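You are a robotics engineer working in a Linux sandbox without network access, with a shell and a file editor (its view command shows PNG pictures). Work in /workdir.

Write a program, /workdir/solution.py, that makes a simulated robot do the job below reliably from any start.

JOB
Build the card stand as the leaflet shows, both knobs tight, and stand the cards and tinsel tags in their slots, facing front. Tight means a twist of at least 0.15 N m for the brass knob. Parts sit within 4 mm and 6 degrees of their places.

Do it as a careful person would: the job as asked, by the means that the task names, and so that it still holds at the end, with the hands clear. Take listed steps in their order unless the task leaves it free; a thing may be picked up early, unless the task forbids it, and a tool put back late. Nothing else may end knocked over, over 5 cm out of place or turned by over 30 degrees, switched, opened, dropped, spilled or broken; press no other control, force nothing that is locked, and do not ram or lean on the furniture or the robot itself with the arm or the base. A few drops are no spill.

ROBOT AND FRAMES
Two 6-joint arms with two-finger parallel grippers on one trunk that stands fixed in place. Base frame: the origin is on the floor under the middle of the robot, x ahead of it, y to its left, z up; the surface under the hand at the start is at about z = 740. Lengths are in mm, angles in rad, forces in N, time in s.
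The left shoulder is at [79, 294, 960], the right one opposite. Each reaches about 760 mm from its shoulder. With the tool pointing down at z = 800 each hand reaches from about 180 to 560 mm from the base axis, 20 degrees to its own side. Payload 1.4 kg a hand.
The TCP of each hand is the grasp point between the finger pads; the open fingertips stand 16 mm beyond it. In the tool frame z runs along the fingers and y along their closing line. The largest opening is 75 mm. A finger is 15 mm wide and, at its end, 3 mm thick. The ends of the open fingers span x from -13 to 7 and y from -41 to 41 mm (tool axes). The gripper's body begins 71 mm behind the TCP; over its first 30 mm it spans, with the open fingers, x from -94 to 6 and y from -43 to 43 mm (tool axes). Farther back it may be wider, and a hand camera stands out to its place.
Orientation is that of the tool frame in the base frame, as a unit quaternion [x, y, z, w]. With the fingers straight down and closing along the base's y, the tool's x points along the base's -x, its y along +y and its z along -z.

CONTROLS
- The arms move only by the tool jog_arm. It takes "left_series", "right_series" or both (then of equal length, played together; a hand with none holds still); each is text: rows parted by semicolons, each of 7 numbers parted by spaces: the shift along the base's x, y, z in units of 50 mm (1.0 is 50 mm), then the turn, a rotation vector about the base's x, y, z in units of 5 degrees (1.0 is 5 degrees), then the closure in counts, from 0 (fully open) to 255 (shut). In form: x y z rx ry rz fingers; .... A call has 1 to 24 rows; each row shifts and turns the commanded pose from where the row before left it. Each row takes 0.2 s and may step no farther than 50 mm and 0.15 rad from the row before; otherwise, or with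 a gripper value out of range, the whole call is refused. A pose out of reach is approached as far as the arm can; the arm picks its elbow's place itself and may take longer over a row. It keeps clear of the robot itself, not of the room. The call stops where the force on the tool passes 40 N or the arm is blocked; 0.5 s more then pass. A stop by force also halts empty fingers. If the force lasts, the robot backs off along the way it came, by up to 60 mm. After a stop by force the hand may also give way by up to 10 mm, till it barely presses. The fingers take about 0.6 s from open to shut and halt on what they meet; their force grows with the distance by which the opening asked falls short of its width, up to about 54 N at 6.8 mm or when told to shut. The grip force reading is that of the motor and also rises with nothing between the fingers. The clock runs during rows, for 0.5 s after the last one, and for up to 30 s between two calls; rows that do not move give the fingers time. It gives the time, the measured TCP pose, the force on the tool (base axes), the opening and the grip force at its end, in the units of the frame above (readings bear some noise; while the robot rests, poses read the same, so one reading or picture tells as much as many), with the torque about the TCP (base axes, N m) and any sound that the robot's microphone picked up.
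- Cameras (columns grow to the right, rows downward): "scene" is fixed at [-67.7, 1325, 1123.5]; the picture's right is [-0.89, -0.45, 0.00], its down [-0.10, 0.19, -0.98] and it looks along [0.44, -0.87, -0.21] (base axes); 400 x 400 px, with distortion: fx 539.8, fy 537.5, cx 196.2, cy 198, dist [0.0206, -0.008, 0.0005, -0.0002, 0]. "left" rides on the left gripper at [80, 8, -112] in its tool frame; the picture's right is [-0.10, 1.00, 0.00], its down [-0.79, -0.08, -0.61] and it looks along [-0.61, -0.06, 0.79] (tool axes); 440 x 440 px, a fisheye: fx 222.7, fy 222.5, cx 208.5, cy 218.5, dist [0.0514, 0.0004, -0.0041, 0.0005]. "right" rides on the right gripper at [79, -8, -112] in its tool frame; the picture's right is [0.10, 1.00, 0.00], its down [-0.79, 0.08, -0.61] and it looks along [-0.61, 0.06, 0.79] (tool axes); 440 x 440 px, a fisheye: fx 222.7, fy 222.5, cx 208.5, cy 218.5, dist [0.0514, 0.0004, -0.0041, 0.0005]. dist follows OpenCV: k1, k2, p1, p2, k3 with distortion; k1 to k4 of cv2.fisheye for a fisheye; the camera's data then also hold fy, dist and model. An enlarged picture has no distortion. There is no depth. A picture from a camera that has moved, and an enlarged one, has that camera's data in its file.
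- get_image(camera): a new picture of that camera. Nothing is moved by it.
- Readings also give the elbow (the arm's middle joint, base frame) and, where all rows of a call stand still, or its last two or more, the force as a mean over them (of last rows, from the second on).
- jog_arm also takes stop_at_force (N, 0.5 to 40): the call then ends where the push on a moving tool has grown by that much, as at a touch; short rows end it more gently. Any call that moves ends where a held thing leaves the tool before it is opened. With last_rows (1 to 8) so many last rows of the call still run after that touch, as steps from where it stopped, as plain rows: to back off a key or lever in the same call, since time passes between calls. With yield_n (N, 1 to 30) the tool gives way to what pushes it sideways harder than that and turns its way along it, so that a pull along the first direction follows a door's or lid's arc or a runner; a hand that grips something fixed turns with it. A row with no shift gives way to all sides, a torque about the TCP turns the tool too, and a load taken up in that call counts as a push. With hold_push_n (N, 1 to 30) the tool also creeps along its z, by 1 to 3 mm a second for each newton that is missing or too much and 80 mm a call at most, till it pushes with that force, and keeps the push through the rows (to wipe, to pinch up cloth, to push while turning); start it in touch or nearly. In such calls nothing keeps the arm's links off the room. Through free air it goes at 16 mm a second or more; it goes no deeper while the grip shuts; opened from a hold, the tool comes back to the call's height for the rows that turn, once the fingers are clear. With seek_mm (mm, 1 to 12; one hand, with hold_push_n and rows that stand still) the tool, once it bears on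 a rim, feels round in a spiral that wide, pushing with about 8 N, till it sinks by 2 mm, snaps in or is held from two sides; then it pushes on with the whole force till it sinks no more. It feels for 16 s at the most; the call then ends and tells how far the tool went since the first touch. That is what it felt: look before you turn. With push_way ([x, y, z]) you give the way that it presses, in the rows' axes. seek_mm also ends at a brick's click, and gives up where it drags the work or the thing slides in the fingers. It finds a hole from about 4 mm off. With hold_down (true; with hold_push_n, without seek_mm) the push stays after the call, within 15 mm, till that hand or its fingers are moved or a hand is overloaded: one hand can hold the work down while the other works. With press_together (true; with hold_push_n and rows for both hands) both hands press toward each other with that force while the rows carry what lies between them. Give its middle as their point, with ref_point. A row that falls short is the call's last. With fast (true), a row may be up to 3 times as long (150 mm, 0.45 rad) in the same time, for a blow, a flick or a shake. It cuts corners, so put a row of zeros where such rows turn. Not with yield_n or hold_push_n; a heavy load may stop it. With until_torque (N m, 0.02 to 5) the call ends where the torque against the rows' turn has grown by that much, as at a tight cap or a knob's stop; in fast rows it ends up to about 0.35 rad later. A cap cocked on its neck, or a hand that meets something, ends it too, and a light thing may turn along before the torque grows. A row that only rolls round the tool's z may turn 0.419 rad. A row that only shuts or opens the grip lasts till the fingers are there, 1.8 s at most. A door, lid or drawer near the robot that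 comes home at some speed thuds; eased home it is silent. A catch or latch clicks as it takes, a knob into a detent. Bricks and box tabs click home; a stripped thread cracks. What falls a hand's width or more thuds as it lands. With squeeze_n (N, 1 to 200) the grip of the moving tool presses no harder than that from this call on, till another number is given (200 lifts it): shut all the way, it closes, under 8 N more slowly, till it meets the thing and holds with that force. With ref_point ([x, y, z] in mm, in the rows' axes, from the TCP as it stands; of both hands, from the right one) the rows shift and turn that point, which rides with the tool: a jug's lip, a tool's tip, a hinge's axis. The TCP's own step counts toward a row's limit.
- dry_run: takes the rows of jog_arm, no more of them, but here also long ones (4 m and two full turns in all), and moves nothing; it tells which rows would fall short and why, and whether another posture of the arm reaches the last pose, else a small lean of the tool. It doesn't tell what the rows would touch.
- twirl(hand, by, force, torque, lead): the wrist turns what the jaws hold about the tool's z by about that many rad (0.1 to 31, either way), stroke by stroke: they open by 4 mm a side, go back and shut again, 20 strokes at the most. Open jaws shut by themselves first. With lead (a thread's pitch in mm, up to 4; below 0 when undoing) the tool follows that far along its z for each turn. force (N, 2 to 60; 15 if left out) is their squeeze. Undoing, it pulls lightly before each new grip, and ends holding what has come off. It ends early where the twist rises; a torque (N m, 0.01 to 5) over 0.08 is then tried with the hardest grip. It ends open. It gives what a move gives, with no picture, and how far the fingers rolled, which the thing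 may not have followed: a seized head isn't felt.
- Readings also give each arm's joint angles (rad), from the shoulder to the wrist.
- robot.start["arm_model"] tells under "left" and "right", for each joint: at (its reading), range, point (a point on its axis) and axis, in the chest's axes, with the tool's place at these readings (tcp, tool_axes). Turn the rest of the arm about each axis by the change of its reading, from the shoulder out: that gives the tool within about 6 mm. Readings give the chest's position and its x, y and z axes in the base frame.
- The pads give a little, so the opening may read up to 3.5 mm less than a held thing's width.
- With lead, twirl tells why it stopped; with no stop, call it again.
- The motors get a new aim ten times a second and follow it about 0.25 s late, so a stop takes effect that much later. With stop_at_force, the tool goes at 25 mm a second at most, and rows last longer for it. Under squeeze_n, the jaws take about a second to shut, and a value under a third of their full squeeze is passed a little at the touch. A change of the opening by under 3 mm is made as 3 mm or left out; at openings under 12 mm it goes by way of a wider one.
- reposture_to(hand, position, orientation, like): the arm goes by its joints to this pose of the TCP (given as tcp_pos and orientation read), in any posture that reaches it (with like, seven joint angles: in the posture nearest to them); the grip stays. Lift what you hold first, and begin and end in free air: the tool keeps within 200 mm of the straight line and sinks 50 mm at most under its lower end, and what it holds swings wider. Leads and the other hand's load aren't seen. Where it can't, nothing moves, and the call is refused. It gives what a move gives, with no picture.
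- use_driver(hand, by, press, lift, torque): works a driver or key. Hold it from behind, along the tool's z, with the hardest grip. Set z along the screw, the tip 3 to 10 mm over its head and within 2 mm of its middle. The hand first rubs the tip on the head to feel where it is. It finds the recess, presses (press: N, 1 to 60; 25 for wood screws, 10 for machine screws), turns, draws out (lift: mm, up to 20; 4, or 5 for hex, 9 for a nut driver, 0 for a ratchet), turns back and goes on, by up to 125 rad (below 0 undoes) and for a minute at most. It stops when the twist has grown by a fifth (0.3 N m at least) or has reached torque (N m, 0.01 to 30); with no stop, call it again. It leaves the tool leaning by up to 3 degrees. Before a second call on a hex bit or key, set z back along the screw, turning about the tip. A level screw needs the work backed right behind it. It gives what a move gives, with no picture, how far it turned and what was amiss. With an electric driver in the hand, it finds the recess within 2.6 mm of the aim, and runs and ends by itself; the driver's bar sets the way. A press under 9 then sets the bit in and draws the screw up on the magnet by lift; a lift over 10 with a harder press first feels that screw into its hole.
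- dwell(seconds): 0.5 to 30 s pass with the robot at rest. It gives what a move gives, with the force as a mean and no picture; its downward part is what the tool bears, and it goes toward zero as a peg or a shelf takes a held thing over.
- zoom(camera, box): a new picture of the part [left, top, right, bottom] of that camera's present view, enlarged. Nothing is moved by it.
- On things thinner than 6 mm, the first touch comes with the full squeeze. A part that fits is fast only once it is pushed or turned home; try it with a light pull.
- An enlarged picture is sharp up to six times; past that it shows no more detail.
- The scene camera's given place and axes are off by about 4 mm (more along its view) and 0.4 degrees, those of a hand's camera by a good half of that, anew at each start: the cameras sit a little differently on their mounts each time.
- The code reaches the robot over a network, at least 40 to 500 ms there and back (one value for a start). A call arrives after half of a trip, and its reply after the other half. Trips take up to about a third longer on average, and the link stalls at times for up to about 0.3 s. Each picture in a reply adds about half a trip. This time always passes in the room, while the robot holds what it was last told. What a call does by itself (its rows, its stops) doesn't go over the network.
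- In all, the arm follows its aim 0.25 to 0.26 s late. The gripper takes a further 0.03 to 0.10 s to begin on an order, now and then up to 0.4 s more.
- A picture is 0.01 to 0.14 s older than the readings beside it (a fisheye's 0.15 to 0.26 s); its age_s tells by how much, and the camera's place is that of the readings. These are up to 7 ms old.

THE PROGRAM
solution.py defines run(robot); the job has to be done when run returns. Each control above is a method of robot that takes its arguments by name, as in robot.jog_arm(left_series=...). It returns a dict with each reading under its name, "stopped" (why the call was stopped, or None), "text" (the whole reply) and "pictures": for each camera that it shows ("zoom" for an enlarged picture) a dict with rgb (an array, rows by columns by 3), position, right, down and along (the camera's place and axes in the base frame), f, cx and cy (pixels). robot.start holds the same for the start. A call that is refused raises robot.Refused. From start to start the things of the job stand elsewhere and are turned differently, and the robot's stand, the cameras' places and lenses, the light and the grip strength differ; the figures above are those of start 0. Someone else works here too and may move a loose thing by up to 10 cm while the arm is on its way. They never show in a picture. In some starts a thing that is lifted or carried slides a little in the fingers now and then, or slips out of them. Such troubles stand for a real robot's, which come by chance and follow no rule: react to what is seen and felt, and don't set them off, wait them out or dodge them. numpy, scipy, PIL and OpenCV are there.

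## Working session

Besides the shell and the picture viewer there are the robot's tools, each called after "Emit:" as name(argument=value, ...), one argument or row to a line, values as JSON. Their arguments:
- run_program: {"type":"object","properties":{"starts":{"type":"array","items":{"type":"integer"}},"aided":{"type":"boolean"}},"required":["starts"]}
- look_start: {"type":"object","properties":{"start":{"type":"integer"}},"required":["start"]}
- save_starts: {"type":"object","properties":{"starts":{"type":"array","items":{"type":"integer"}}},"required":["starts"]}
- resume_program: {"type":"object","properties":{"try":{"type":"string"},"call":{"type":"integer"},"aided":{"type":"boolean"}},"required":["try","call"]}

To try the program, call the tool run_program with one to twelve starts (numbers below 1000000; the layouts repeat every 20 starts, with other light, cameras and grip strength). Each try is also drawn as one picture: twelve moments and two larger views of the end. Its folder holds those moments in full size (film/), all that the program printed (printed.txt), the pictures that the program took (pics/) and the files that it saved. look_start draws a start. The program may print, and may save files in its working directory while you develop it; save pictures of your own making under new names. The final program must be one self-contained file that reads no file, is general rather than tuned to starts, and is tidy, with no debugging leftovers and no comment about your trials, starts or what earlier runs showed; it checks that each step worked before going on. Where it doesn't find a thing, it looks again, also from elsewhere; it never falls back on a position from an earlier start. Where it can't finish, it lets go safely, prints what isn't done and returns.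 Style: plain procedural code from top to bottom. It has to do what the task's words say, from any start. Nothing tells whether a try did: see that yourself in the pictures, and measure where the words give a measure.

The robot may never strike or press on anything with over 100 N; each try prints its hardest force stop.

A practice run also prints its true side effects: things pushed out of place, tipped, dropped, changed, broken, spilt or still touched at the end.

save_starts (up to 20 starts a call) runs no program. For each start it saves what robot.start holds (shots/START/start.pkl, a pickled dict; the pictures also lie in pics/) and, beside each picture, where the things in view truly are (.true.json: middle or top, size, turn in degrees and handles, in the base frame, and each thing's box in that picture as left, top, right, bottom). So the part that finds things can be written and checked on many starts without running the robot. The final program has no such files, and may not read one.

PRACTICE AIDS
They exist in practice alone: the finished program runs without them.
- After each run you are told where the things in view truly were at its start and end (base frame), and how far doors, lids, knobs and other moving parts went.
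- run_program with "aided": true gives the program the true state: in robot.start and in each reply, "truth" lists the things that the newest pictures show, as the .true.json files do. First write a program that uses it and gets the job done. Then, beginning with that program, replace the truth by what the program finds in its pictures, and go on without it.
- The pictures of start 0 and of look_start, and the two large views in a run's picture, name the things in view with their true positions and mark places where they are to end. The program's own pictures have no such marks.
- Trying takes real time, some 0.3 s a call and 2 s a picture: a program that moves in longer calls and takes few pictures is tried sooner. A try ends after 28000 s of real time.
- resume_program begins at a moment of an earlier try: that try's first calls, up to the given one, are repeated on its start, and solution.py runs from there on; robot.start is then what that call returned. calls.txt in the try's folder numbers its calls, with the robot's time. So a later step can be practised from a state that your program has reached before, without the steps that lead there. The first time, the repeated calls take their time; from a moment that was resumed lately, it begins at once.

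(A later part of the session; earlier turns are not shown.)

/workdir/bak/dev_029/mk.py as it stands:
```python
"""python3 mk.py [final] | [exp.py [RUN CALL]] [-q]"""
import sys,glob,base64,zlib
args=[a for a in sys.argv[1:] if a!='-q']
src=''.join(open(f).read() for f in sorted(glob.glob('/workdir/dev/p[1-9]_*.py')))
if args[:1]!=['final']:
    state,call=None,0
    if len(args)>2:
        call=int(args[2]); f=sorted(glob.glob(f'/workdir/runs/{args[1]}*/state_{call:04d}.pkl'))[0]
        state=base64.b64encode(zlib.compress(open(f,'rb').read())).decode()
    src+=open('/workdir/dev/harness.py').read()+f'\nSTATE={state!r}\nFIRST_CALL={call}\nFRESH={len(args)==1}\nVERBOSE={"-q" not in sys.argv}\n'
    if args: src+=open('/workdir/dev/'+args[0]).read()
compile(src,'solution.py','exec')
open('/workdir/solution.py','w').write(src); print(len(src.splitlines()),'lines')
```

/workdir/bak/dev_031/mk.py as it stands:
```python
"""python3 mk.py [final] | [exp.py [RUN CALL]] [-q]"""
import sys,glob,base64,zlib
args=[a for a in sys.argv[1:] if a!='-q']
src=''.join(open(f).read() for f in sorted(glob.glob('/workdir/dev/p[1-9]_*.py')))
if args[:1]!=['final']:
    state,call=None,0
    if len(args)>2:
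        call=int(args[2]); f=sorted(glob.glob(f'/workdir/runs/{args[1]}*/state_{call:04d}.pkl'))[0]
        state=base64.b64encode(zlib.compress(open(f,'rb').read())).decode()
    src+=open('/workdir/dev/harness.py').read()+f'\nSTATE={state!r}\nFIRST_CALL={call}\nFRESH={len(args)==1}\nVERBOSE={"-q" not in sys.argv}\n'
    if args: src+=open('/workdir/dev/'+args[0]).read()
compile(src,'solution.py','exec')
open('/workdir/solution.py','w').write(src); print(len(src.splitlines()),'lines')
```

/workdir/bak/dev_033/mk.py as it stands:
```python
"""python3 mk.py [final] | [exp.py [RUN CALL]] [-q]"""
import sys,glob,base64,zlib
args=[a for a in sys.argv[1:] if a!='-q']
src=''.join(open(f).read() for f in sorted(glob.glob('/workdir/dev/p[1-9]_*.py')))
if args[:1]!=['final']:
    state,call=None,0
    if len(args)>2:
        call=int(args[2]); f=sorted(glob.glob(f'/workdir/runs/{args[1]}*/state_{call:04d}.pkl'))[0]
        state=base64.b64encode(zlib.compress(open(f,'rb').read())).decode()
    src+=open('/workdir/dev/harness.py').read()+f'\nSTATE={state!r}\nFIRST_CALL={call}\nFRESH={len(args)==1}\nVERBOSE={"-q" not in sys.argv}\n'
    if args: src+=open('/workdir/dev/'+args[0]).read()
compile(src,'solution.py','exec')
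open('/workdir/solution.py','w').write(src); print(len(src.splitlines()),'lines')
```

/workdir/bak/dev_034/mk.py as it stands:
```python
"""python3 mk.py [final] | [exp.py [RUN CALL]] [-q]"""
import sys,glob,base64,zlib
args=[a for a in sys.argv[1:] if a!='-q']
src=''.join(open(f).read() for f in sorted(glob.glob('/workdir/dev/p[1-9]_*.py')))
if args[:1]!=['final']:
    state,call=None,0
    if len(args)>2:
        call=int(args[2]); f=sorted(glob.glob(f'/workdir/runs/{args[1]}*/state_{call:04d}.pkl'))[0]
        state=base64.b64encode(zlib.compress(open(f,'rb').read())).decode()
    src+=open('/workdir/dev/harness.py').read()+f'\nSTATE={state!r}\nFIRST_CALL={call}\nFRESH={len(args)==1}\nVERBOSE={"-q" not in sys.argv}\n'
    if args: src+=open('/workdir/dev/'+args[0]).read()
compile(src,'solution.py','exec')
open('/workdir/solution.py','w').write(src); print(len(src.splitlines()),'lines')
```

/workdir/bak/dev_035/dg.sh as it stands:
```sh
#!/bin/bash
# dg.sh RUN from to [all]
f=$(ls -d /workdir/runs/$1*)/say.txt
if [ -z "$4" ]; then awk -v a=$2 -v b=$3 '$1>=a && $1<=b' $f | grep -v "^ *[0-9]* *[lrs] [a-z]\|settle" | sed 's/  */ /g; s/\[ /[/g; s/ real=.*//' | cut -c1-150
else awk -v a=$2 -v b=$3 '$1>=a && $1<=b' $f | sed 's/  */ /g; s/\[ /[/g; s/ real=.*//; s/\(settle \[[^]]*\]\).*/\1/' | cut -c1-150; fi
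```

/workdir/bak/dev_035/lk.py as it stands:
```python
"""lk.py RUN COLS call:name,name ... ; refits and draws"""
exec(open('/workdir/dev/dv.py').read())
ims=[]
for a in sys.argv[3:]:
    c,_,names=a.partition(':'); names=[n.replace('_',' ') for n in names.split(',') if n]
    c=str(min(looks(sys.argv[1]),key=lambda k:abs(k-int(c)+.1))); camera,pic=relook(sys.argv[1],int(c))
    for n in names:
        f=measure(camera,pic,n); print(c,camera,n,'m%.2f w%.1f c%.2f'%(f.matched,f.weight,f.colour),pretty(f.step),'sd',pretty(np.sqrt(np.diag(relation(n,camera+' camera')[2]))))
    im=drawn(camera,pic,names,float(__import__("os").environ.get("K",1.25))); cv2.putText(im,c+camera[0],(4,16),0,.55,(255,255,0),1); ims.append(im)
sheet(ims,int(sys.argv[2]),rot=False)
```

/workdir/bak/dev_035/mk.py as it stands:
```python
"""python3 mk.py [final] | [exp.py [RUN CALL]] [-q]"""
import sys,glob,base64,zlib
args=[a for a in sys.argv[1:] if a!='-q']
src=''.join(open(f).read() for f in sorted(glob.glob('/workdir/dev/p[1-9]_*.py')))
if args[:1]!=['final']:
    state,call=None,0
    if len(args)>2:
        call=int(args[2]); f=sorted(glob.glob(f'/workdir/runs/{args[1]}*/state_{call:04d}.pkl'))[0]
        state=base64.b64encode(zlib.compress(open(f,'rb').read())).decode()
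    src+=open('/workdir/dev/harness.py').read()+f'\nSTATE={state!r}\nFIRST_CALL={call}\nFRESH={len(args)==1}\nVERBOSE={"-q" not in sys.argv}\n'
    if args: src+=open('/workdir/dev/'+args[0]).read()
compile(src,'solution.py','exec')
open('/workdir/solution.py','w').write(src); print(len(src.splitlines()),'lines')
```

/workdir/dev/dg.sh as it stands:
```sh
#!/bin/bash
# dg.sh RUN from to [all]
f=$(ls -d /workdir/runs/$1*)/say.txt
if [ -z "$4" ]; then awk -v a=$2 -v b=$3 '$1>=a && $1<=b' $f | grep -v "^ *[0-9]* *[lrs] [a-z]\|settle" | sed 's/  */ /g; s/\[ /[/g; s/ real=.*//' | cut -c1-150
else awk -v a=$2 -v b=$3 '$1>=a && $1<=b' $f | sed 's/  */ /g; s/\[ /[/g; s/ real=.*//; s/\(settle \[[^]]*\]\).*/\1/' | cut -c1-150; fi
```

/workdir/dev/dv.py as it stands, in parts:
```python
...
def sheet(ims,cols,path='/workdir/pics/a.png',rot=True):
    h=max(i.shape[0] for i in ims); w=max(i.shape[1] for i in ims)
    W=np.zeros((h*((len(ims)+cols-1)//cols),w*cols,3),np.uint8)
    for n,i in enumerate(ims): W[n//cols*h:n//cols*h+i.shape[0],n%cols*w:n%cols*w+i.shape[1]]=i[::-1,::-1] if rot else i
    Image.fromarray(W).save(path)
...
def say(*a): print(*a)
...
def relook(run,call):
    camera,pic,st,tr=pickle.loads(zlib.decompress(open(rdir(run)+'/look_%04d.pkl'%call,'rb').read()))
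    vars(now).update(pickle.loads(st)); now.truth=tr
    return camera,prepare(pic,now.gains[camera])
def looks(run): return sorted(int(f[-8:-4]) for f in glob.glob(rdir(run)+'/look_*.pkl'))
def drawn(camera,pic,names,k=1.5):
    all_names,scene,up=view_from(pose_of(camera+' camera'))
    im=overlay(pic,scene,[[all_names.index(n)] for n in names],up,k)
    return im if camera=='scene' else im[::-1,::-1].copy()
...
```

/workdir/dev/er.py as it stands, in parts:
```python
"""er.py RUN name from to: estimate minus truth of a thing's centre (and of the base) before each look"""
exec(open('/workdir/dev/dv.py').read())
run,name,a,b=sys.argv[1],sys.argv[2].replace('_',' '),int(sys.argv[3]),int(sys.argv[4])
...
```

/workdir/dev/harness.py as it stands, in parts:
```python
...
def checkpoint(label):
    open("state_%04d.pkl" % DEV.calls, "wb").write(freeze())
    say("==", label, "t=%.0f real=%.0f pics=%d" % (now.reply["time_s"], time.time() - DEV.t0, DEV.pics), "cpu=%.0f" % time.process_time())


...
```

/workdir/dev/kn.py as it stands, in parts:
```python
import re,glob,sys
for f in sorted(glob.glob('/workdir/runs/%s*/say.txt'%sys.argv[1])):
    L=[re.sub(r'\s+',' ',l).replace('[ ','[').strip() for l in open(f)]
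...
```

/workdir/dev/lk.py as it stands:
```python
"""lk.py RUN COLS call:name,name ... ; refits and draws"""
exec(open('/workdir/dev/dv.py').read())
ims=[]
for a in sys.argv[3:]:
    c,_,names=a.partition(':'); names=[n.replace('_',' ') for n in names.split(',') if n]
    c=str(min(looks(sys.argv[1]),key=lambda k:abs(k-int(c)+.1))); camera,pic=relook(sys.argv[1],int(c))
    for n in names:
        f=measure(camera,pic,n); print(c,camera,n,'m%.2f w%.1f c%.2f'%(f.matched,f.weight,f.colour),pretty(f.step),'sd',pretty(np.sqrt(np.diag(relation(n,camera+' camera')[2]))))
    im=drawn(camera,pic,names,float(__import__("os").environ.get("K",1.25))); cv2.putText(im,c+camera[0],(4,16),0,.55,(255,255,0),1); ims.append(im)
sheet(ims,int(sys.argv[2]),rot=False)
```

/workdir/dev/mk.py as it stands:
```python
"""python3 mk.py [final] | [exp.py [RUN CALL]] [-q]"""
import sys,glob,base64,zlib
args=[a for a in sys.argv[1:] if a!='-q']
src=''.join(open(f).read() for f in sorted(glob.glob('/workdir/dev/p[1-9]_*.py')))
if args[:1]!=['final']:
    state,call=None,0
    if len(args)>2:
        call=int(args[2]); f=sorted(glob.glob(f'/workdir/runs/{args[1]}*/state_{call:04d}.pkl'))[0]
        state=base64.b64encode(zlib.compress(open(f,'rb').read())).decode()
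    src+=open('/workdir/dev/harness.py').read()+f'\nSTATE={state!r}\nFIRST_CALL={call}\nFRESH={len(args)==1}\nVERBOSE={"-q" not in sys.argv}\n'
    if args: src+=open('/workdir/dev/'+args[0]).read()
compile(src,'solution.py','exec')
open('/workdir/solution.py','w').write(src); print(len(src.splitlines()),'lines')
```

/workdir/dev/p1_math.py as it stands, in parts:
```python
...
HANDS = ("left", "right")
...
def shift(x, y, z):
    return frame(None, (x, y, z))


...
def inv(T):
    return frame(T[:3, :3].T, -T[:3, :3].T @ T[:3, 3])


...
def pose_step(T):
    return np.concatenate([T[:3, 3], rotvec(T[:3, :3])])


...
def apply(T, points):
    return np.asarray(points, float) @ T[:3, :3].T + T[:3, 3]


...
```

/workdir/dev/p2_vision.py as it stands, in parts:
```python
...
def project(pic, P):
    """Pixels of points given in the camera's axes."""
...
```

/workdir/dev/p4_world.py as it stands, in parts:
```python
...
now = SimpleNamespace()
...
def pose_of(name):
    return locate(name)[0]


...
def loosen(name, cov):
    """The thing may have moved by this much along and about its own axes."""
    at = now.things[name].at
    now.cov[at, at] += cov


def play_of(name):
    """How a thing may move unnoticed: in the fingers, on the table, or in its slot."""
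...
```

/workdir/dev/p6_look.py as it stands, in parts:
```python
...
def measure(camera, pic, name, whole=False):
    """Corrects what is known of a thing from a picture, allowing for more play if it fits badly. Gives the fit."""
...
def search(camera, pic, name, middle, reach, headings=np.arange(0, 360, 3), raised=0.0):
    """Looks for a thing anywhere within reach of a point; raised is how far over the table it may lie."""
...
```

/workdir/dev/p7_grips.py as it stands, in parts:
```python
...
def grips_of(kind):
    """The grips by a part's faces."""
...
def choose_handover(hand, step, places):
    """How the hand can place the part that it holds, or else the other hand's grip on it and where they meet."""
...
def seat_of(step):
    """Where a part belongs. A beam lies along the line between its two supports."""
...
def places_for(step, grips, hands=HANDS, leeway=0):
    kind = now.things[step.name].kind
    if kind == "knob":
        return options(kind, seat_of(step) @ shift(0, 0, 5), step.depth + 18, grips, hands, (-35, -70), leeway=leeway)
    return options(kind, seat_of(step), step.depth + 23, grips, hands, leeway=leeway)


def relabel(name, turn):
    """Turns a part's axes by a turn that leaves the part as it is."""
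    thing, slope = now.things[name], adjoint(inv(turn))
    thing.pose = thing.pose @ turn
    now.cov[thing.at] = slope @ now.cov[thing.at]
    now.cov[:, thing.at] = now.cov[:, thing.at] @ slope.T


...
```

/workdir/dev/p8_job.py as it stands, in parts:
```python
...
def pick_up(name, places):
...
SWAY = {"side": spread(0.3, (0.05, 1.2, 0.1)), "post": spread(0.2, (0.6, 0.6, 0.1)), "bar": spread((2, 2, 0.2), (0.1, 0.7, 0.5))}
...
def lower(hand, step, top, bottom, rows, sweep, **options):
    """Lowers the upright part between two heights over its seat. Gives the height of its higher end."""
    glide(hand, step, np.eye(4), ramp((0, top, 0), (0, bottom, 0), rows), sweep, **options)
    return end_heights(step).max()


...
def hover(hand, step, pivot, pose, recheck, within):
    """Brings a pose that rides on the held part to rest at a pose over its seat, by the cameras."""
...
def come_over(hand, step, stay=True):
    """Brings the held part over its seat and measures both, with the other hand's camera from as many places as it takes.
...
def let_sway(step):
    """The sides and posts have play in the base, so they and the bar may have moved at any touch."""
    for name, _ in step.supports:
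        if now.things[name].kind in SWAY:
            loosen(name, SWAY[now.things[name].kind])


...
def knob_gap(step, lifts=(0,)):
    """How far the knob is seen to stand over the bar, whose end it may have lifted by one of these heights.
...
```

```bash
cd /workdir/dev; cat > x8.py <<'E'
def experiment():
    step = now.steps["knob 0"]
    step.sink = 0
    name, rim = step.name, step.depth
    places = places_for(step, grips_of("knob"))
    hand = pick_up(name, places)
    place, grip, meeting = choose_handover(hand, step, places)
    relabel(name, inv(place.twin))
    recheck = come_over(hand, step)
    checkpoint("over")

    def where():
        return pose_step(inv(seat_of(step)) @ pose_of(name))[:3]
    for amp, push in ((5, 1.5), (7, 1.5), (5, 3)):
        for aside in ((0, 0), (-2.5, 0), (0, 2.5), (2.5, 0), (0, -2.5)):
            step.aside = shift(*aside, 0)
            hover(hand, step, np.eye(4), shift(0, 0, rim + 5), recheck, (0.8, 0.8, 2))
            h = where()
            lower(hand, step, rim + 4, rim - 1.5, 8, (0, 0))
            a = where()
            lower(hand, step, rim - 1.5, rim - 1.5, 24, (amp, amp), push=(0, 0, -push))
            b = where()
            g = knob_gap(step)
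            print(amp, push, aside, h, a, b, "gap %.1f" % g)
            lower(hand, step, rim, rim + 12, 8, (0, 0))
            let_sway(step)
            loosen(name, play_of(name) / 8)
E
python3 mk.py x8.py 035_start94 315
```

```text
2425 lines
```

Emit:
resume_program(
  try="035_start94",
  call=315,
)

```text
start 94: the program ran to its end; ended at 1036 s after 168 calls; force stops 0; side effects: share knob1 is still touched; picture: runs/036_start94/film.png
truly, at the start (base frame, mm): stand base middle [596.0, -41.0, 768.0], turned -93.0 degrees; stepped side middle [393.0, -436.0, 804.0], turned -89.0 degrees; stepped side middle [473.0, -435.0, 804.0], turned -89.0 degrees; red rail middle [539.0, 252.0, 770.0], turned 2.0 degrees; green rail middle [519.0, 386.0, 765.0], turned 21.0 degrees; blue rail middle [541.0, 200.0, 770.0], turned 2.0 degrees; post middle [375.0, 15.0, 753.0], turned 95.0 degrees; post middle [419.0, 19.0, 753.0], turned 95.0 degrees; top bar middle [537.0, 304.0, 767.0], turned 2.0 degrees; tinsel tag middle [412.0, -312.0, 795.0], turned -89.0 degrees; tinsel tag middle [455.0, -312.0, 795.0], turned -89.0 degrees; tinsel tag middle [541.0, -311.0, 795.0], turned -89.0 degrees; tinsel tag middle [626.0, -310.0, 795.0], turned -89.0 degrees; tinsel tag middle [369.0, -313.0, 795.0], turned -89.0 degrees; tinsel tag middle [498.0, -312.0, 795.0], turned -89.0 degrees; tinsel tag middle [584.0, -311.0, 795.0], turned -89.0 degrees
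truly, at the end (base frame, mm): stand base middle [506.0, -40.0, 768.0], turned -86.0 degrees; stepped side middle [480.0, 77.0, 806.0], turned 4.0 degrees; stepped side middle [495.0, -159.0, 806.0], turned 4.0 degrees; red rail middle [447.0, -44.0, 787.0], turned -86.0 degrees; green rail middle [488.0, -40.0, 825.0], turned -86.0 degrees; blue rail middle [527.0, -39.0, 863.0], turned -86.0 degrees; post middle [562.0, 112.0, 865.0], turned -86.0 degrees; post middle [581.0, -183.0, 865.0], turned -176.0 degrees; top bar middle [571.0, -35.0, 946.0], turned -86.0 degrees; tinsel tag middle [412.0, -312.0, 795.0], turned -89.0 degrees; tinsel tag middle [454.0, -312.0, 795.0], turned -89.0 degrees; tinsel tag middle [540.0, -311.0, 795.0], turned -89.0 degrees; tinsel tag middle [626.0, -310.0, 795.0], turned -89.0 degrees; tinsel tag middle [368.0, -313.0, 795.0], turned -89.0 degrees; tinsel tag middle [498.0, -312.0, 795.0], turned -89.0 degrees; tinsel tag middle [583.0, -311.0, 795.0], turned -89.0 degrees
5 1.5 (0, 0) [-1.1  0.4 10.5] [-0.4 -0.   6.4] [-0.3  1.2  5.7] gap 6.6
5 1.5 (-2.5, 0) [-1.4 -1.6 12.7] [-2.6 -1.5  8. ] [-7.  -0.8  6. ] gap 7.1
5 1.5 (0, 2.5) [ 0.1  1.9 14.4] [-1.4  2.6  8.6] [-4.8  1.9  8. ] gap 7.7
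5 1.5 (2.5, 0) [ 2.7 -0.1 14.5] [ 3.8 -1.6  8.4] [-4.  -0.2  5.9] gap 5.8
5 1.5 (0, -2.5) [-0.7 -3.  13.7] [-0.5 -3.6  6. ] [-4.  -3.5  3.4] gap 5.7
7 1.5 (0, 0) [ 1.1 -2.3  9.5] [ 1.1 -0.5  9.6] [-6.7  0.2  2.6] gap 6.4
7 1.5 (-2.5, 0) [-0.1 -0.4 12.9] [-0.4  0.1  9.9] [-9.9 -1.   1.8] gap 6.6
7 1.5 (0, 2.5) [ 3.6  1.3 16.1] [ 2.5  1.2 15.3] [-5.8  0.2  6.2] gap 5.8
7 1.5 (2.5, 0) [ 3.2 -0.  13. ] [ 1.6 -0.2  7.7] [-4.5  0.4  6.9] gap 7.4
7 1.5 (0, -2.5) [ 0.6 -3.  11.5] [-0.8 -2.5  7.8] [-6.5 -1.9  7.4] gap 8.0
5 3 (0, 0) [ 0.6  0.8 14.2] [0.3 1.4 8. ] [-7.7  1.   6.9] gap 7.4
5 3 (-2.5, 0) [-1.8  0.1 12.9] [-3.4  1.3  7.6] [-15.6   1.   -0. ] gap -4.3
5 3 (0, 2.5) [-2.   2.8 10. ] [-0.4  1.9  9.9] [-4.9  2.   8.3] gap 9.4
5 3 (2.5, 0) [ 1.3  0.5 11.8] [ 2.5  0.  10.6] [-1.3 -0.9  8.7] gap 9.9
5 3 (0, -2.5) [-0.7 -2.6 12.8] [ 0.1 -2.6  9.7] [-4.9 -2.7  8.6] gap 9.1
```

```bash
cd /workdir/dev; grep " gap r" ../runs/036_start94/say.txt | awk '{print $1}' | tr '\n' ' '; cat > kp.py <<'E'
exec(open('/workdir/dev/dv.py').read())
import re
run=sys.argv[1]; ims=[]
calls=[int(l.split()[0]) for l in open(glob.glob('/workdir/runs/%s*/say.txt'%run)[0]) if re.search(r' gap [lr] ',l)]
for c in calls[int(sys.argv[2]):int(sys.argv[3])]:
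    camera,pic=relook(run,c); name=[n for n in ('knob 0','knob 1') if now.things[n].parent in HANDS][0]
    uv=project(pic,apply(inv(pose_of(camera+' camera'))@pose_of(name),[(0,0,0),(0,0,28)]))
    r=int(np.linalg.norm(uv[0]-uv[1])*1.1)+4; u,v=uv[0].astype(int)
    im=cv2.copyMakeBorder(np.ascontiguousarray(pic['rgb']),200,200,200,200,0)[v+200-r:v+200+r,u+200-r:u+200+r]
    im=cv2.resize(im,(130,130),interpolation=cv2.INTER_CUBIC); cv2.putText(im,'%d%s'%(c,camera[0]),(2,12),0,.4,(255,255,0),1); ims.append(im)
sheet(ims,10,rot=False)
E
python3 kp.py 036 0 30
```

```text
338 350 360 369 379 390 401 412 423 432 442 451 462 473 482 
```

View /workdir/pics/a.png

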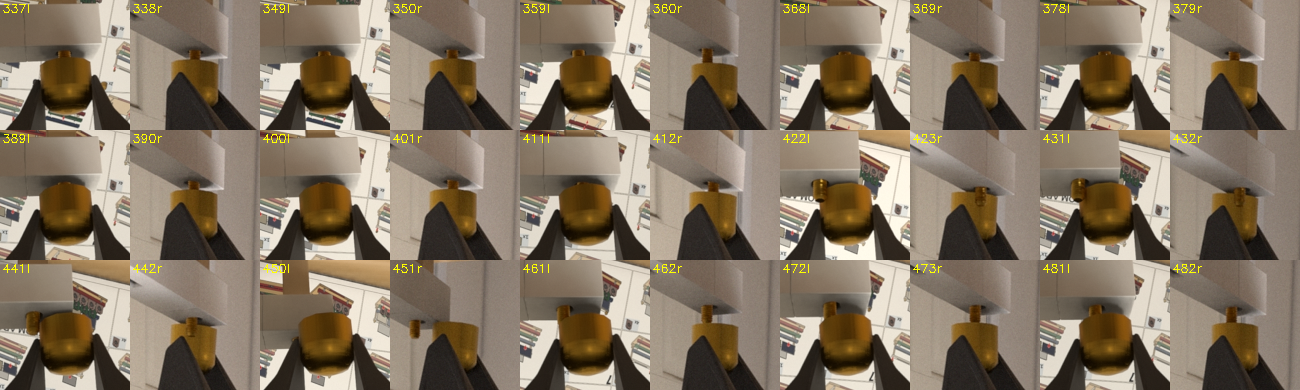

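```bash
cd /workdir/dev; sed -n 222,276p p7_grips.py; sed -n 30,56p p3_models.py; cat > /tmp/j.py <<'E'
exec(open('/workdir/dev/dv.py').read())
run='035_start94'; ims=[]
for cs in ((327,328,330,331),(343,344),(354,355),(368,369,371,372),(410,411,412,414,415)):
    keep=None
    for c in cs:
        if c not in looks(run): continue
        camera,pic=relook(run,c)
        if keep is None:
            loosen('post 0',SWAY['post'])
        else:
            now.cov=keep[0]
            for n,T in keep[1].items(): now.things[n].pose=T
            for h in HANDS: now.arms[h].error[:]=keep[2][h]
        fits=[measure(camera,pic,n) for n in ('bar','post 0','knob 0')]
        keep=now.cov,{n:t.pose for n,t in now.things.items()},{h:now.arms[h].error.copy() for h in HANDS}
        print(c,camera[0],['m%.2f w%.0f'%(f.matched,f.weight) for f in fits],'stud-hole',apply(inv(pose_of('bar'))@pose_of('post 0'),(0,0,198))-(0,148,28))
        if c in (330,331,343,344,354,355,371,372): ims.append(drawn(camera,pic,['bar','post 0'],.75))
sheet(ims,4,rot=False)
E
python3 /tmp/j.py
```

```text
def make_step(name, supports, depth):
    """A part, the poses of its seat on what carries it, and how deep it goes in. While the seat is felt for,
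    the aim lies a little aside of it, and sinks if the part passes over it without a touch."""
    return SimpleNamespace(name=name, supports=supports, depth=depth, aside=np.eye(4), sink=0, push=np.zeros(3), hand=None)


def leaflet_steps():
    steps = [make_step("side %d" % k, [("base", shift(-18.3, y, SIDE_FOOT) @ turn_z(90))], 22 - SIDE_FOOT)
             for k, y in enumerate((118, -118))]
    for name, y, top in (("red rail", 40, 40), ("green rail", 0, 78), ("blue rail", -40, 116)):
        steps.append(make_step(name, [("side %d" % k, shift(0, y, top - 14) @ turn_z(-90)) for k in range(2)], 14))
    steps += [make_step("post %d" % k, [("base", shift(65, y, POST_FOOT))], 56 - POST_FOOT) for k, y in enumerate((148, -148))]
    steps.append(make_step("bar", [("post %d" % k, shift(0, 0, 170)) for k in range(2)], 28))
    steps += [make_step("knob %d" % k, [("bar", shift(0, y, 20))], 8) for k, y in enumerate((148, -148))]
    steps.append(make_step("winter card", [("bar", shift(0, 0, 20 - SLOT_DEPTH))], SLOT_DEPTH))
    tags = {kind: [name for name, thing in now.things.items() if thing.kind == kind] for kind in ("green tag", "white tag")}
    rows = [("blue rail", ["navy card", "yellow card"], (75, -75), 2), ("green rail", tags["green tag"], (79, 0, -79), 1),
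            ("red rail", tags["white tag"], (118.5, 39.5, -39.5, -118.5), 0)]
    for rail, names, places, lean in rows:
        # Leaning forward within the slot's play keeps the hand off the cards behind.
        steps += [make_step(name, [(rail, shift(0, y, 26 - SLOT_DEPTH) @ turn_y(-lean))], SLOT_DEPTH) for name, y in zip(names, places)]
    return steps


def seat_of(step):
    """Where a part belongs. A beam lies along the line between its two supports."""
    poses = [pose_of(name) @ T @ shift(0, 0, -step.sink) for name, T in step.supports]
    if len(poses) == 1:
        return poses[0]
    along = unit((poses[0] - poses[1])[:3, 3] * (1, 1, 0))
    return frame(np.array([np.cross(along, (0, 0, 1)), along, (0, 0, 1)]).T, (poses[0] + poses[1])[:3, 3] / 2)


def carrier_of(step):
    return step.supports[0][0] if len(step.supports) == 1 else "base"


def places_for(step, grips, hands=HANDS, leeway=0):
    kind = now.things[step.name].kind
    if kind == "knob":
        return options(kind, seat_of(step) @ shift(0, 0, 5), step.depth + 18, grips, hands, (-35, -70), leeway=leeway)
    return options(kind, seat_of(step), step.depth + 23, grips, hands, leeway=leeway)


def relabel(name, turn):
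    """Turns a part's axes by a turn that leaves the part as it is."""
    thing, slope = now.things[name], adjoint(inv(turn))
    thing.pose = thing.pose @ turn
    now.cov[thing.at] = slope @ now.cov[thing.at]
    now.cov[:, thing.at] = now.cov[:, thing.at] @ slope.T


def off_seat(step):
    return pose_step(inv(seat_of(step)) @ pose_of(step.name))
    return make_model(pieces, blocks)


def rail_model(colour, length, middles):
    pieces = [box((-11, 11), (-165, 165), (6, 26), colour)]
    pieces += [box((-11, 11), ys, (0, 6), colour) for ys in ((-165, -123), (-113, 113), (123, 165))]
    return make_model(pieces + slot_marks(26, length, middles, np.multiply(colour, 0.45)),
                      [box((-11, 11), (-165, 165), (0, 26), colour)])


def bar_model():
    holes = [prism(disc(4.3, 8, y), 2, ends, (110, 110, 95), "mark") for y in (-148, 148) for ends in ((20, 20.05), (-0.05, 0))]
    return make_model([box((-11, 11), (-165, 165), (0, 20), WHITE)] + slot_marks(20, 179, [0], (110, 110, 95)) + holes)


def post_model():
    return make_model([box((-7, 7), (-7, 7), (0, 170), (250, 210, 135)), prism(disc(3, 8), 2, (170, 197.5), (90, 70, 35), "shiny")])


def knob_model():
    rings = ((12.4, 0), (12.4, 16), (10.2, 20.3), (5.3, 23.3))
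    return make_model([hull([(x, y, z) for r, z in rings for x, y in disc(r, 16)], BRASS, "shiny")],
                      [box((-12.5, 12.5), (-12.5, 12.5), (0, 24), BRASS)])


def card_model(width, height, colour, face=None, border=0):
    card, front = box(around(0, CARD_THICK), around(0, width), (0, height), colour), -CARD_THICK / 2
327 l ['m0.84 w18', 'm1.00 w6', 'm0.91 w17'] stud-hole [-2.92  0.13  0.5 ]
328 r ['m0.82 w39', 'm0.88 w7', 'm0.88 w8'] stud-hole [-0.17  0.42 -0.35]
330 l ['m0.75 w20', 'm0.10 w3', 'm0.92 w16'] stud-hole [-2.2   3.73  0.51]
331 r ['m0.67 w39', 'm1.00 w5', 'm0.82 w8'] stud-hole [0.7  5.07 0.48]
343 l ['m0.58 w21', 'm0.76 w3', 'm0.88 w16'] stud-hole [-1.61 -6.16  0.59]
344 r ['m0.75 w36', 'm1.00 w6', 'm0.70 w9'] stud-hole [-1.95 -6.22  0.84]
354 l ['m0.58 w24', 'm0.71 w4', 'm0.93 w16'] stud-hole [-1.54 -7.28  0.76]
355 r ['m0.73 w36', 'm0.84 w7', 'm0.80 w9'] stud-hole [-2.31 -7.4   0.81]
368 l ['m0.45 w19', 'm0.76 w7', 'm0.97 w16'] stud-hole [-0.54 -4.34  1.03]
369 r ['m0.76 w37', 'm1.00 w7', 'm0.93 w8'] stud-hole [-0.7  -4.26  0.91]
371 l ['m0.41 w20', 'm0.41 w4', 'm0.89 w16'] stud-hole [-0.7  -4.26  0.91]
372 r ['m0.70 w36', 'm0.91 w6', 'm0.75 w8'] stud-hole [-0.62 -4.26  0.84]
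410 l ['m0.35 w24', 'm0.85 w6', 'm0.94 w16'] stud-hole [-1.96 -6.41  0.9 ]
411 r ['m0.73 w37', 'm1.00 w5', 'm0.94 w9'] stud-hole [-0.14 -6.5   0.98]
412 r ['m0.75 w37', 'm1.00 w5', 'm1.00 w9'] stud-hole [-0.11 -6.63  1.09]
415 l ['m0.52 w24', 'm0.74 w3', 'm0.92 w16'] stud-hole [ 0.84 -6.11 -1.  ]
```

View /workdir/pics/a.png

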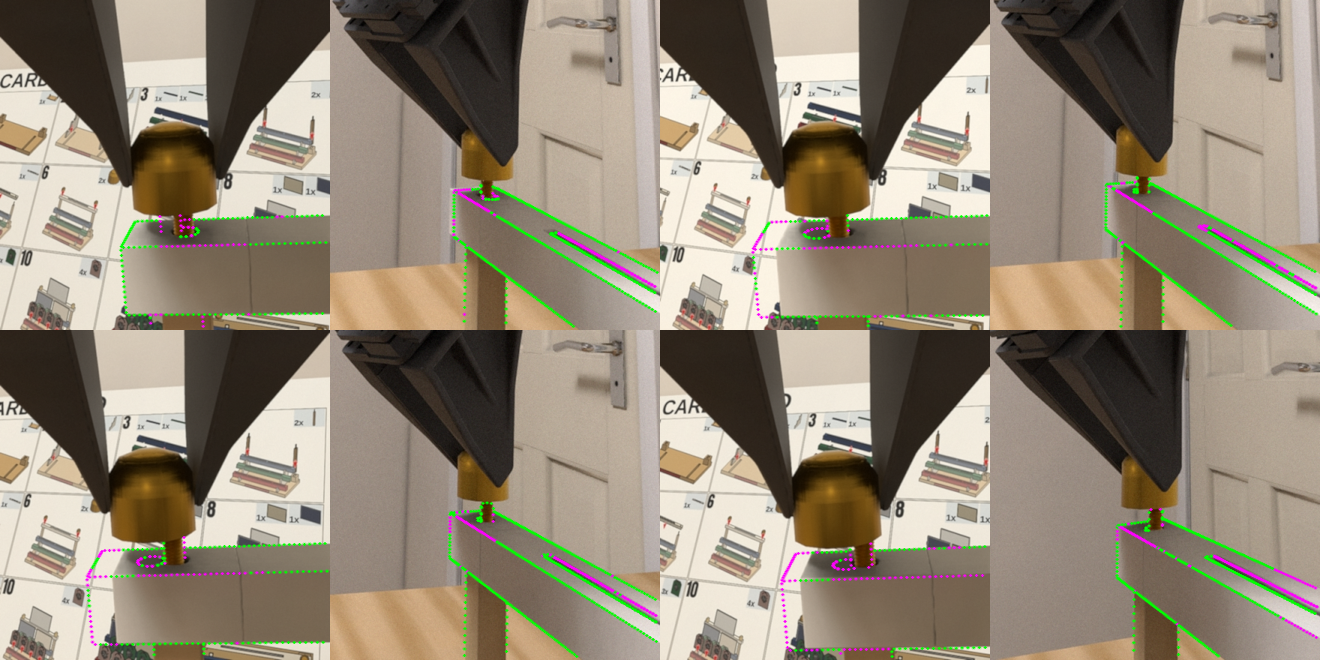

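```bash
cd /workdir/dev; for f in ../runs/03[45]_start*/say.txt; do echo -n "$(echo $f | cut -d/ -f3 | cut -d_ -f2): "; awk '/ gap r /{n=split($0,a,"["); g=a[n]; gsub(/ +/," ",g); last=prev " [" g; prev="[" g} / glide /{prev=""} /== tighten/{printf "%s | ", last}' $f; echo; done; echo; grep -n "rack\|short\|settle\|TROUBLE" ../runs/035_start91/say.txt | cut -d: -f2- | sed 's/  */ /g; s/\[ /[/g' | tail -52 | cut -c1-135
```

```text
start80: 
start81: 
start82:  [5.4 6. ] |  [6.5 6.6] | 
start83:  [8.7 6. ] |  [9.1 9.3] | 
start84:  [5.8 5.6] |  [6.4 6.5] | 
start85:  [5.2 7.6] |  [5.9 6.2] | 
start86:  [6.2 7.4] |  [8. 5.9] | 
start87: 
start101:  [4.3 6.3] |  [6.7 6.3] | 
start102:  [5.8 6.3] |  [6. 6.] | 
start107:  [4.5 6. ] |  [6.5 6.1] | 
start88:  [4. 6.2] |  [6.2 6.7] | 
start89:  [5. 5.8] |  [6.6 5.9] | 
start90:  [6. 5.6] |  [4.7 5.6] | 
start91:  [5.2 7.9] |  [6.2 6.2] | 
start92: 
start93:  [5. 7.3] |  [5.5] | 
start94:  [-1. 13.2] | 

1094 settle [-0.6 -2.0 -1.7 | 0.3 0.0 0.1] [-2.6 -11.2 -7.9 8.2 1.8 -3.7] [0.3 0.2 -0.9]
1095 settle [0.5 -10.1 5.7 | 1.8 -0.3 -0.4] [-8.2 -25.2 -18.5 2.1 -1.5 -1.5] [-0.1 -0.3 0.7]
1096 settle [0.1 -10.0 5.6 | 1.9 -0.2 -0.5] [-12.5 -40.2 -27.9 -5.6 -3.4 3.2] [-0.3 0. 0.6]
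1099 TROUBLE rack the right hand does not get to its grip
1100 refind rack
1102 r rack m0.67 w15.2 c0.85 [-0.5 2.6 1.5 | 0.6 -0.4 0.1] 
1102 slide rack [array([249.3, -279.8]), array([348.1, -282.9])]
1104 r rack m0.69 w 9.6 c0.82 [-0.9 -2.1 -1.2 | -0.0 -0.2 0.4] 
1105 settle [0.2 -1.4 -1.3 | 0.1 -0.1 -0.1] [-3.3 -9.4 -8.3 5.5 1.2 -3.4] [0.1 -0. -0.4]
1106 settle [-0.0 -8.6 5.2 | 1.7 -0.2 -0.3] [-6.7 -23.6 -16.3 -0.8 -1.5 -1.6] [-0.3 -0.1 0.7]
1107 settle [-0.2 -8.4 5.0 | 1.6 -0.1 -0.5] [-9.8 -37.3 -23.9 -6.6 -2.8 4.3] [-0.3 0.2 0.7]
1110 TROUBLE rack the right hand does not get to its grip
1111 refind rack
1113 r rack m0.75 w16.2 c0.86 [10.9 -7.5 -1.8 | 0.1 1.4 0.2] 
1113 slide rack [array([257.9, -287.6]), array([348.1, -282.9])]
1115 r rack m0.70 w 9.2 c0.84 [0.2 -0.0 -0.5 | 0.1 -0.2 -0.1] 
1116 settle [0.2 2.1 -1.2 | -0.4 -0.1 -0.1] [-4. -8.2 -6.6 6.2 0.4 -3.2] [-0.1 -0. -0.1]
1117 settle [0.2 -10.5 2.3 | 2.1 -0.1 -0.5] [-7.2 -17.4 -14.2 -12.5 -0.5 2.9] [-0.4 0.3 -0.9]
1118 settle [-0.1 -9.2 1.9 | 2.0 0.1 -0.4] [-8.4 -26.4 -19.9 -30.7 1.2 9.7] [-0.6 0.5 -0.9]
1121 TROUBLE rack the right hand does not get to its grip
1122 refind rack
1124 r rack m0.81 w13.1 c0.85 [15.3 -0.7 3.1 | 0.1 -0.2 -1.2] 
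1124 slide rack [array([271.2, -287.9]), array([348.1, -282.9])]
1126 r rack m0.79 w 9.8 c0.83 [9.8 0.5 -2.8 | 0.2 0.4 0.8] 
1127 settle [0.3 -1.6 1.7 | 0.4 0.1 -0.3] [-4.6 -10.8 -7.3 5.6 1. -1.3] [-0.1 0.1 0.1]
1128 settle [-0.0 -11.9 8.2 | 2.3 -0.2 -0.1] [-7.6 -29.9 -19.8 -1.3 -2.7 -1.6] [-0.1 -0.2 0.9]
1129 settle [-0.2 -11.5 7.9 | 2.3 -0.2 -0.2] [-10.5 -49.3 -30.8 -9.5 -6.2 0.8] [-0.4 -0. 0.8]
1132 TROUBLE rack the right hand does not get to its grip
1133 refind rack
1135 r rack m0.75 w19.2 c0.88 [-1.6 1.4 5.1 | -2.0 -0.5 -0.3] 
1135 slide rack [array([279.1, -285.4]), array([348.1, -282.9])]
1137 r rack m0.78 w 9.5 c0.84 [3.2 -2.3 -4.4 | 1.6 0.5 0.5] 
1138 settle [1.0 0.2 0.5 | 0.0 0.1 0.0] [-5.4 -11.6 -7.1 6.1 1.9 -2.4] [-0.1 -0.1 0.1]
1139 settle [-0.2 -12.4 7.9 | 2.4 -0.4 -0.2] [-9. -30.1 -19.8 -2.9 -3.7 -2. ] [-0.2 -0.2 0.7]
1140 settle [-0.3 -12.2 7.7 | 2.3 -0.4 -0.2] [-12.8 -47.7 -32.5 -11.3 -10.7 -1.8] [-0.1 -0.3 0.7]
1143 TROUBLE rack the right hand does not get to its grip
1144 refind rack
1147 r rack m0.80 w24.8 c0.87 [-8.2 10.7 3.0 | -1.0 1.0 0.6] 
1147 slide rack [array([275. , -277.9]), array([348.1, -282.9])]
1149 r rack m0.82 w10.0 c0.83 [0.2 -4.2 1.7 | -0.4 -0.3 -0.3] 
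1150 settle [-0.3 -1.0 -0.5 | 0.0 -0.1 0.1] [-5.3 -10. -8.3 5.5 1. -3.4] [0.2 -0.1 -0.1]
1151 settle [0.5 -7.2 5.7 | 1.3 -0.2 -0.1] [-8.4 -22.3 -16.9 4. -0.6 -3.8] [0. -0.3 0.9]
1152 settle [-0.3 -9.0 5.2 | 1.9 -0.1 -0.3] [-9.7 -36.4 -24.5 -6.1 -0.4 0.3] [-0.5 0.2 0.2]
1155 TROUBLE rack the right hand does not get to its grip
1156 refind rack
1158 r rack m0.71 w18.5 c0.87 [5.6 -3.6 2.9 | -0.7 -1.2 -1.8] 
1158 slide rack [array([280.1, -284.4]), array([348.1, -282.9])]
1160 r rack m0.78 w 9.3 c0.83 [2.0 -1.4 -7.9 | 0.9 0.3 1.7] 
1161 settle [0.4 -0.7 0.5 | 0.1 0.1 -0.1] [-5.4 -10.3 -9. 5.8 2. -3. ] [0. 0. 0.1]
1162 settle [0.5 -11.2 7.4 | 2.2 -0.1 -0.1] [-8. -28.4 -20.3 -2. 1.8 -3.2] [-0.2 -0.2 0.8]
1163 settle [0.3 -11.0 7.5 | 2.1 -0.2 -0.3] [-11.9 -45.3 -31.9 -7.9 -1.3 -2.1] [-0.1 -0.2 0.9]
1166 TROUBLE rack the right hand does not get to its grip
```

```bash
cd /workdir/dev; grep -n "rack_model" -A12 p3_models.py | head -16; ./dg.sh 035_start91 1066 1094 all | cut -c1-130; K=0.75 python3 lk.py 035_start91 4 1075:rack 1091:rack 1093:rack 1102:rack 1104:rack 1113:rack 1126:rack 1160:rack > /dev/null
```

```text
1066 l base m0.77 w293.0 c0.70 [0.4 -0.8 -0.1 | 0.1 -0.1 -0.2] 
1066 l tag 5 m0.98 w25.6 c0.23 [0.1 0.0 -0.5 | 0.1 0.0 0.4] 
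1066 == do_step tag 5 t=2522
1066 seated? tag 5 [-0.1 -0.1 0.1 | -0.0 -0.8 -0.4] [0.1 0.1]
1066 refind tag 1
1068 l base m0.73 w164.7 c0.41 [2.0 0.5 -0.5 | -0.0 -0.7 0.2] 
1068 l tag 1 m0.95 w33.2 c0.59 [-1.7 -0.3 -1.1 | -0.4 -0.2 0.1] 
1068 == do_step tag 1 t=2527
1068 seated? tag 1 [-0.0 -0.2 0.0 | 0.0 -2.2 0.3] [0. 0.1]
1068 refind tag 2
1069 l base m0.80 w204.2 c0.50 [0.8 -0.2 -0.9 | 0.0 0.0 -0.5] 
1069 l tag 2 m0.85 w29.5 c0.63 [-2.2 0.9 0.5 | -0.3 -0.0 -0.3] 
1069 == do_step tag 2 t=2527
1069 seated? tag 2 [0.6 -0.5 -0.1 | -0.1 -2.2 0.2] [-0. -0.2]
1069 refind tag 4
1071 l base m0.81 w226.1 c0.47 [4.2 -0.6 -0.4 | 0.1 -0.5 -0.3] 
1071 l tag 4 m0.97 w28.4 c0.57 [-2.7 1.0 -0.6 | 0.0 -0.8 -0.6] 
1071 == do_step tag 4 t=2532
1071 seated? tag 4 [-0.2 0.2 0.1 | -0.0 -1.8 0.4] [0.1 0.1]
1071 refind tag 6
1072 l base m0.86 w148.6 c0.45 [2.6 -1.5 -0.2 | -0.2 -0.2 0.2] 
1072 l tag 6 m0.96 w25.6 c0.59 [-0.3 0.0 -0.4 | 0.1 0.0 0.1] 
1072 == do_step tag 6 t=2532
1072 seated? tag 6 [-0.0 0.2 0.1 | -0.4 -1.8 -0.7] [0.3 -0.2]
1072 slide rack [array([237.2, -285.1]), array([348.1, -282.9])]
1075 r rack m0.87 w 9.5 c0.88 [-0.5 0.3 1.2 | -0.0 0.0 0.0] 
1076 settle [0.9 0.4 1.8 | -0.3 -0.1 -0.0]
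1077 settle [-0.1 0.9 1.0 | -0.2 -0.1 0.2]
1079 short {'right': array([2.7, -0.5, 5.7])} 69.9 [-0.7, -1.3, -6.6]
1080 short {'right': array([3.4, 0.2, 1.3])} 69.9 [1.4, 0.8, -10.0]
1081 short {'right': array([18.9, 1.6, 5.7])} 69.9 [-10.6, -0.8, -0.7]
1082 short {'right': array([4.4, 0.4, 4.3])} 69.9 [-7.5, -0.8, -2.0]
1083 short {'right': array([-6.2, 0.1, 2.6])} 69.9 [-5.7, 0.3, -4.0]
1084 STOPPED stopped in row 3 (right hand): the held thing left the tool; the commanded pose is now the measured one
1087 TROUBLE rack the rack does not slide
1087 refind base
1089 l base m0.87 w229.2 c0.40 [-1.7 0.3 -1.0 | -0.1 -0.0 0.6] 
1089 refind rack
1091 r base m0.72 w 7.9 c0.50 [-2.2 -2.1 -1.2 | -0.1 0.1 -0.4] 
1091 r rack m0.71 w14.1 c0.84 [12.6 2.2 -1.0 | -0.0 -0.2 0.9] 
1091 slide rack [array([248. , -283.3]), array([348.1, -282.9])]
1093 r rack m0.73 w 8.3 c0.81 [2.1 1.9 1.0 | 1.9 -0.4 -0.6] 
1094 settle [-0.6 -2.0 -1.7 | 0.3 0.0 0.1]
```

View /workdir/pics/a.png

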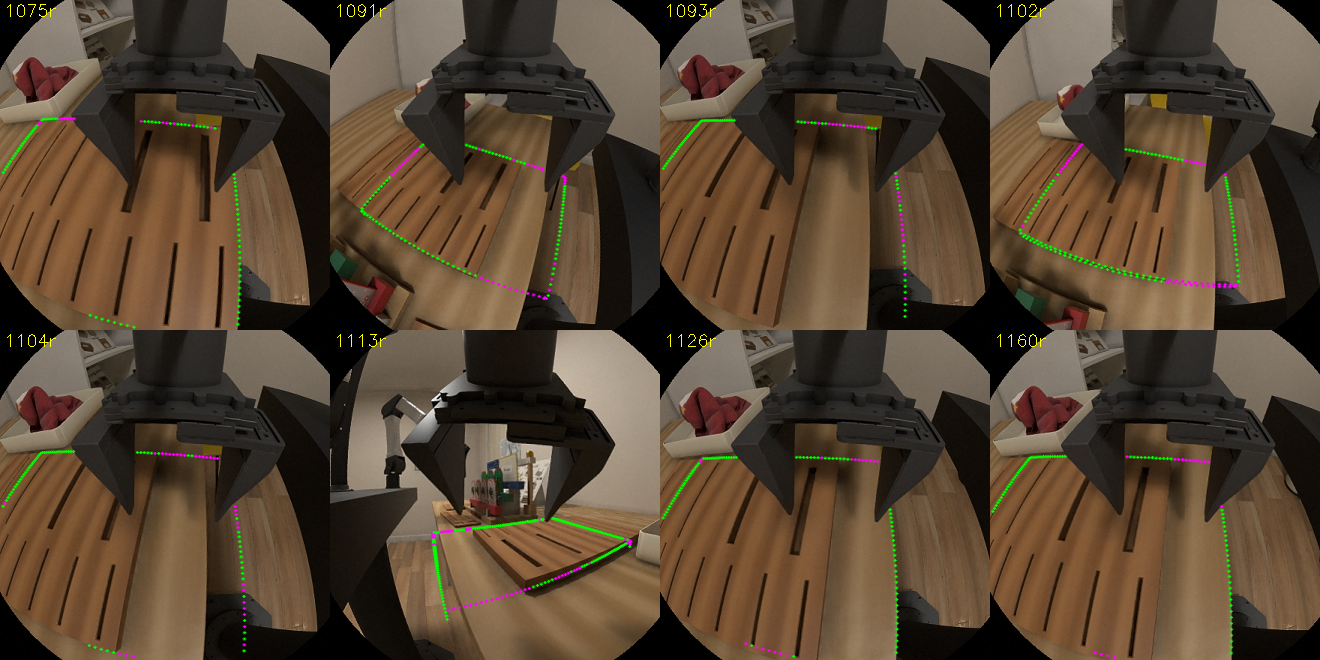

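```bash
cd /workdir/dev; sed -n 1,29p p3_models.py; sed -n 57,100p p3_models.py
```

```text
# ---------------------------------------------------------------- the parts
# A part's model has x through its thickness, y along its length and z up from its foot.

WOOD, PINE, TRAY, DARK, WHITE = (160, 128, 85), (230, 200, 125), (178, 130, 78), (70, 55, 35), (235, 232, 195)
RED, GREEN, BLUE, BRASS, BLACK = (155, 55, 48), (70, 128, 80), (59, 78, 108), (130, 90, 22), (55, 55, 48)
CARD_THICK = 2.3


def slot_marks(top, length, middles, colour):
    return [box(around(0, 3.4), around(y, length), (top, top + 0.05), colour, "mark") for y in middles]


def base_model():
    pieces = [box((-85, 85), (-170, 170), (0, 22), PINE), box((-85.05, -85), (-70, 70), (4, 18), (210, 90, 75), "mark")]
    for s in (-1, 1):
        pieces += [box(around(65, 32), around(s * 148, 32), (22, 56), PINE),
                   box(around(65, 14.8), around(s * 148, 14.8), (56, 56.05), DARK, "mark"),
                   box((-78.8, 42.2), around(s * 118, 10.2), (22, 22.05), DARK, "mark")]
    return make_model(pieces)


def side_model():
    pieces, blocks = [], []
    for y, top in ((40, 40), (0, 78), (-40, 116)):
        pieces += [box((-4.5, 4.5), (y - 20, y + 20), (0, top - 8), WHITE)]
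        pieces += [box((-4.5, 4.5), (y + s * 11.4, y + s * 20), (top - 8, top), WHITE) for s in (-1, 1)]
        blocks += [box((-4.5, 4.5), (y - 20, y + 20), (0, top), WHITE)]
    marks = [box((front - 0.05, front), around(0, width - 2 * border), (border, height - border), face, "mark")] if face else []
    return make_model([card] + marks, [card])


def tag_model(colour):
    outline = [(s * y, z) for s in (-1, 1) for y, z in ((35.2, 0), (35.2, 83), (20, 99))]
    face = [(s * y, z) for s in (-1, 1) for y, z in ((33.6, 1.5), (33.6, 82.3), (19.3, 97.5))]
    front = -CARD_THICK / 2
    card, tinsel = prism(outline, 0, (front, -front), (205, 52, 34)), box((-9, front), (-18, 18), (32, 72), (125, 115, 45), "rough")
    return make_model([card, prism(face, 0, (front - 0.05, front), colour, "mark"), tinsel], [card, tinsel])


@lru_cache(maxsize=None)
def hand_model(opening):
    pieces = [box((-97, 8), (-43, 43), (-89, -68), BLACK, "rough"), box((-75, -14), (-31, 31), (-150, -89), BLACK, "rough"),
              box((-14, 75), (-12, 12), (-133, -117), BLACK, "rough"), box((75, 104), (-21, 21), (-140, -117), BLACK, "rough")]
    sections = ((16, -7, 3), (-15, -33, 7), (-52, -90, 23), (-68, -97, 23))
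    for s in (-1, 1):
        for pair in zip(sections, sections[1:]):
            pieces.append(hull([(x, s * (opening / 2 + y), z) for z, back, thick in pair
                                for x in (back, 7.5) for y in (0, thick)], BLACK, "rough"))
    return make_model(pieces, pieces[:3] + [box((72, 104), (-21, 21), (-140, -105), BLACK)] + pieces[4:])


WRIST = make_model([box((-42, 42), (-38, 38), (-36, 105), BLACK, "rough")])
FOREARM_LINK = make_model([box((-100, -20), (-40, 40), (-40, 200), WHITE, "rough"),
                           box((-90, 36), (-42, 42), (200, 281), BLACK, "rough")])
UPPER_LINK = make_model([box((-45, 45), (-50, 50), (-45, 305), WHITE, "rough")])
TABLE = make_model([box((-3000, 3000), (-3000, 3000), (TABLE_Z - 300, TABLE_Z), WOOD, "rough")])
TRUNK = make_model([box((-200, 165), (-410, 410), (772, 864), BLACK, "rough"), box((-200, 100), (-70, 70), (864, 1600), BLACK, "rough")]
                   + [box((15, 105), around(y, 90), (864, 950), BLACK, "rough") for y in (-300, 300)])
LEAFLET = make_model([hull([(x, y, z) for y in (30, 560) for x, z in ((145, 0), (230, 320), (400, 0), (400, 320))], WHITE)])
TUB = make_model([box((160, 420), (-340, -108), (0, 120), WHITE)])
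RACK = make_model([box((-35, 305), (-82, 168), (0, 20), TRAY)])
POST_TRAY = make_model([box((-41, 41), (-162, 106), (0, 9), TRAY)])

HOLDERS = ("base", "rack", "post tray")
BEAMS = ("red rail", "green rail", "blue rail", "bar")
MODELS = {"base": base_model(), "side": side_model(), "post": post_model(), "bar": bar_model(), "knob": knob_model(),
          "red rail": rail_model(RED, 73, (-118.5, -39.5, 39.5, 118.5)), "green rail": rail_model(GREEN, 73, (-79, 0, 79)),
          "blue rail": rail_model(BLUE, 141, (-75, 75)), "winter card": card_model(178, 127, (245, 250, 220)),
          "navy card": card_model(140, 108, (200, 190, 160), (60, 68, 90)), "yellow card": card_model(140, 108, (165, 140, 45), (235, 215, 170), 3.8),
          "green tag": tag_model((38, 125, 58)), "white tag": tag_model((215, 180, 145)),
          "rack": RACK, "post tray": POST_TRAY}
```

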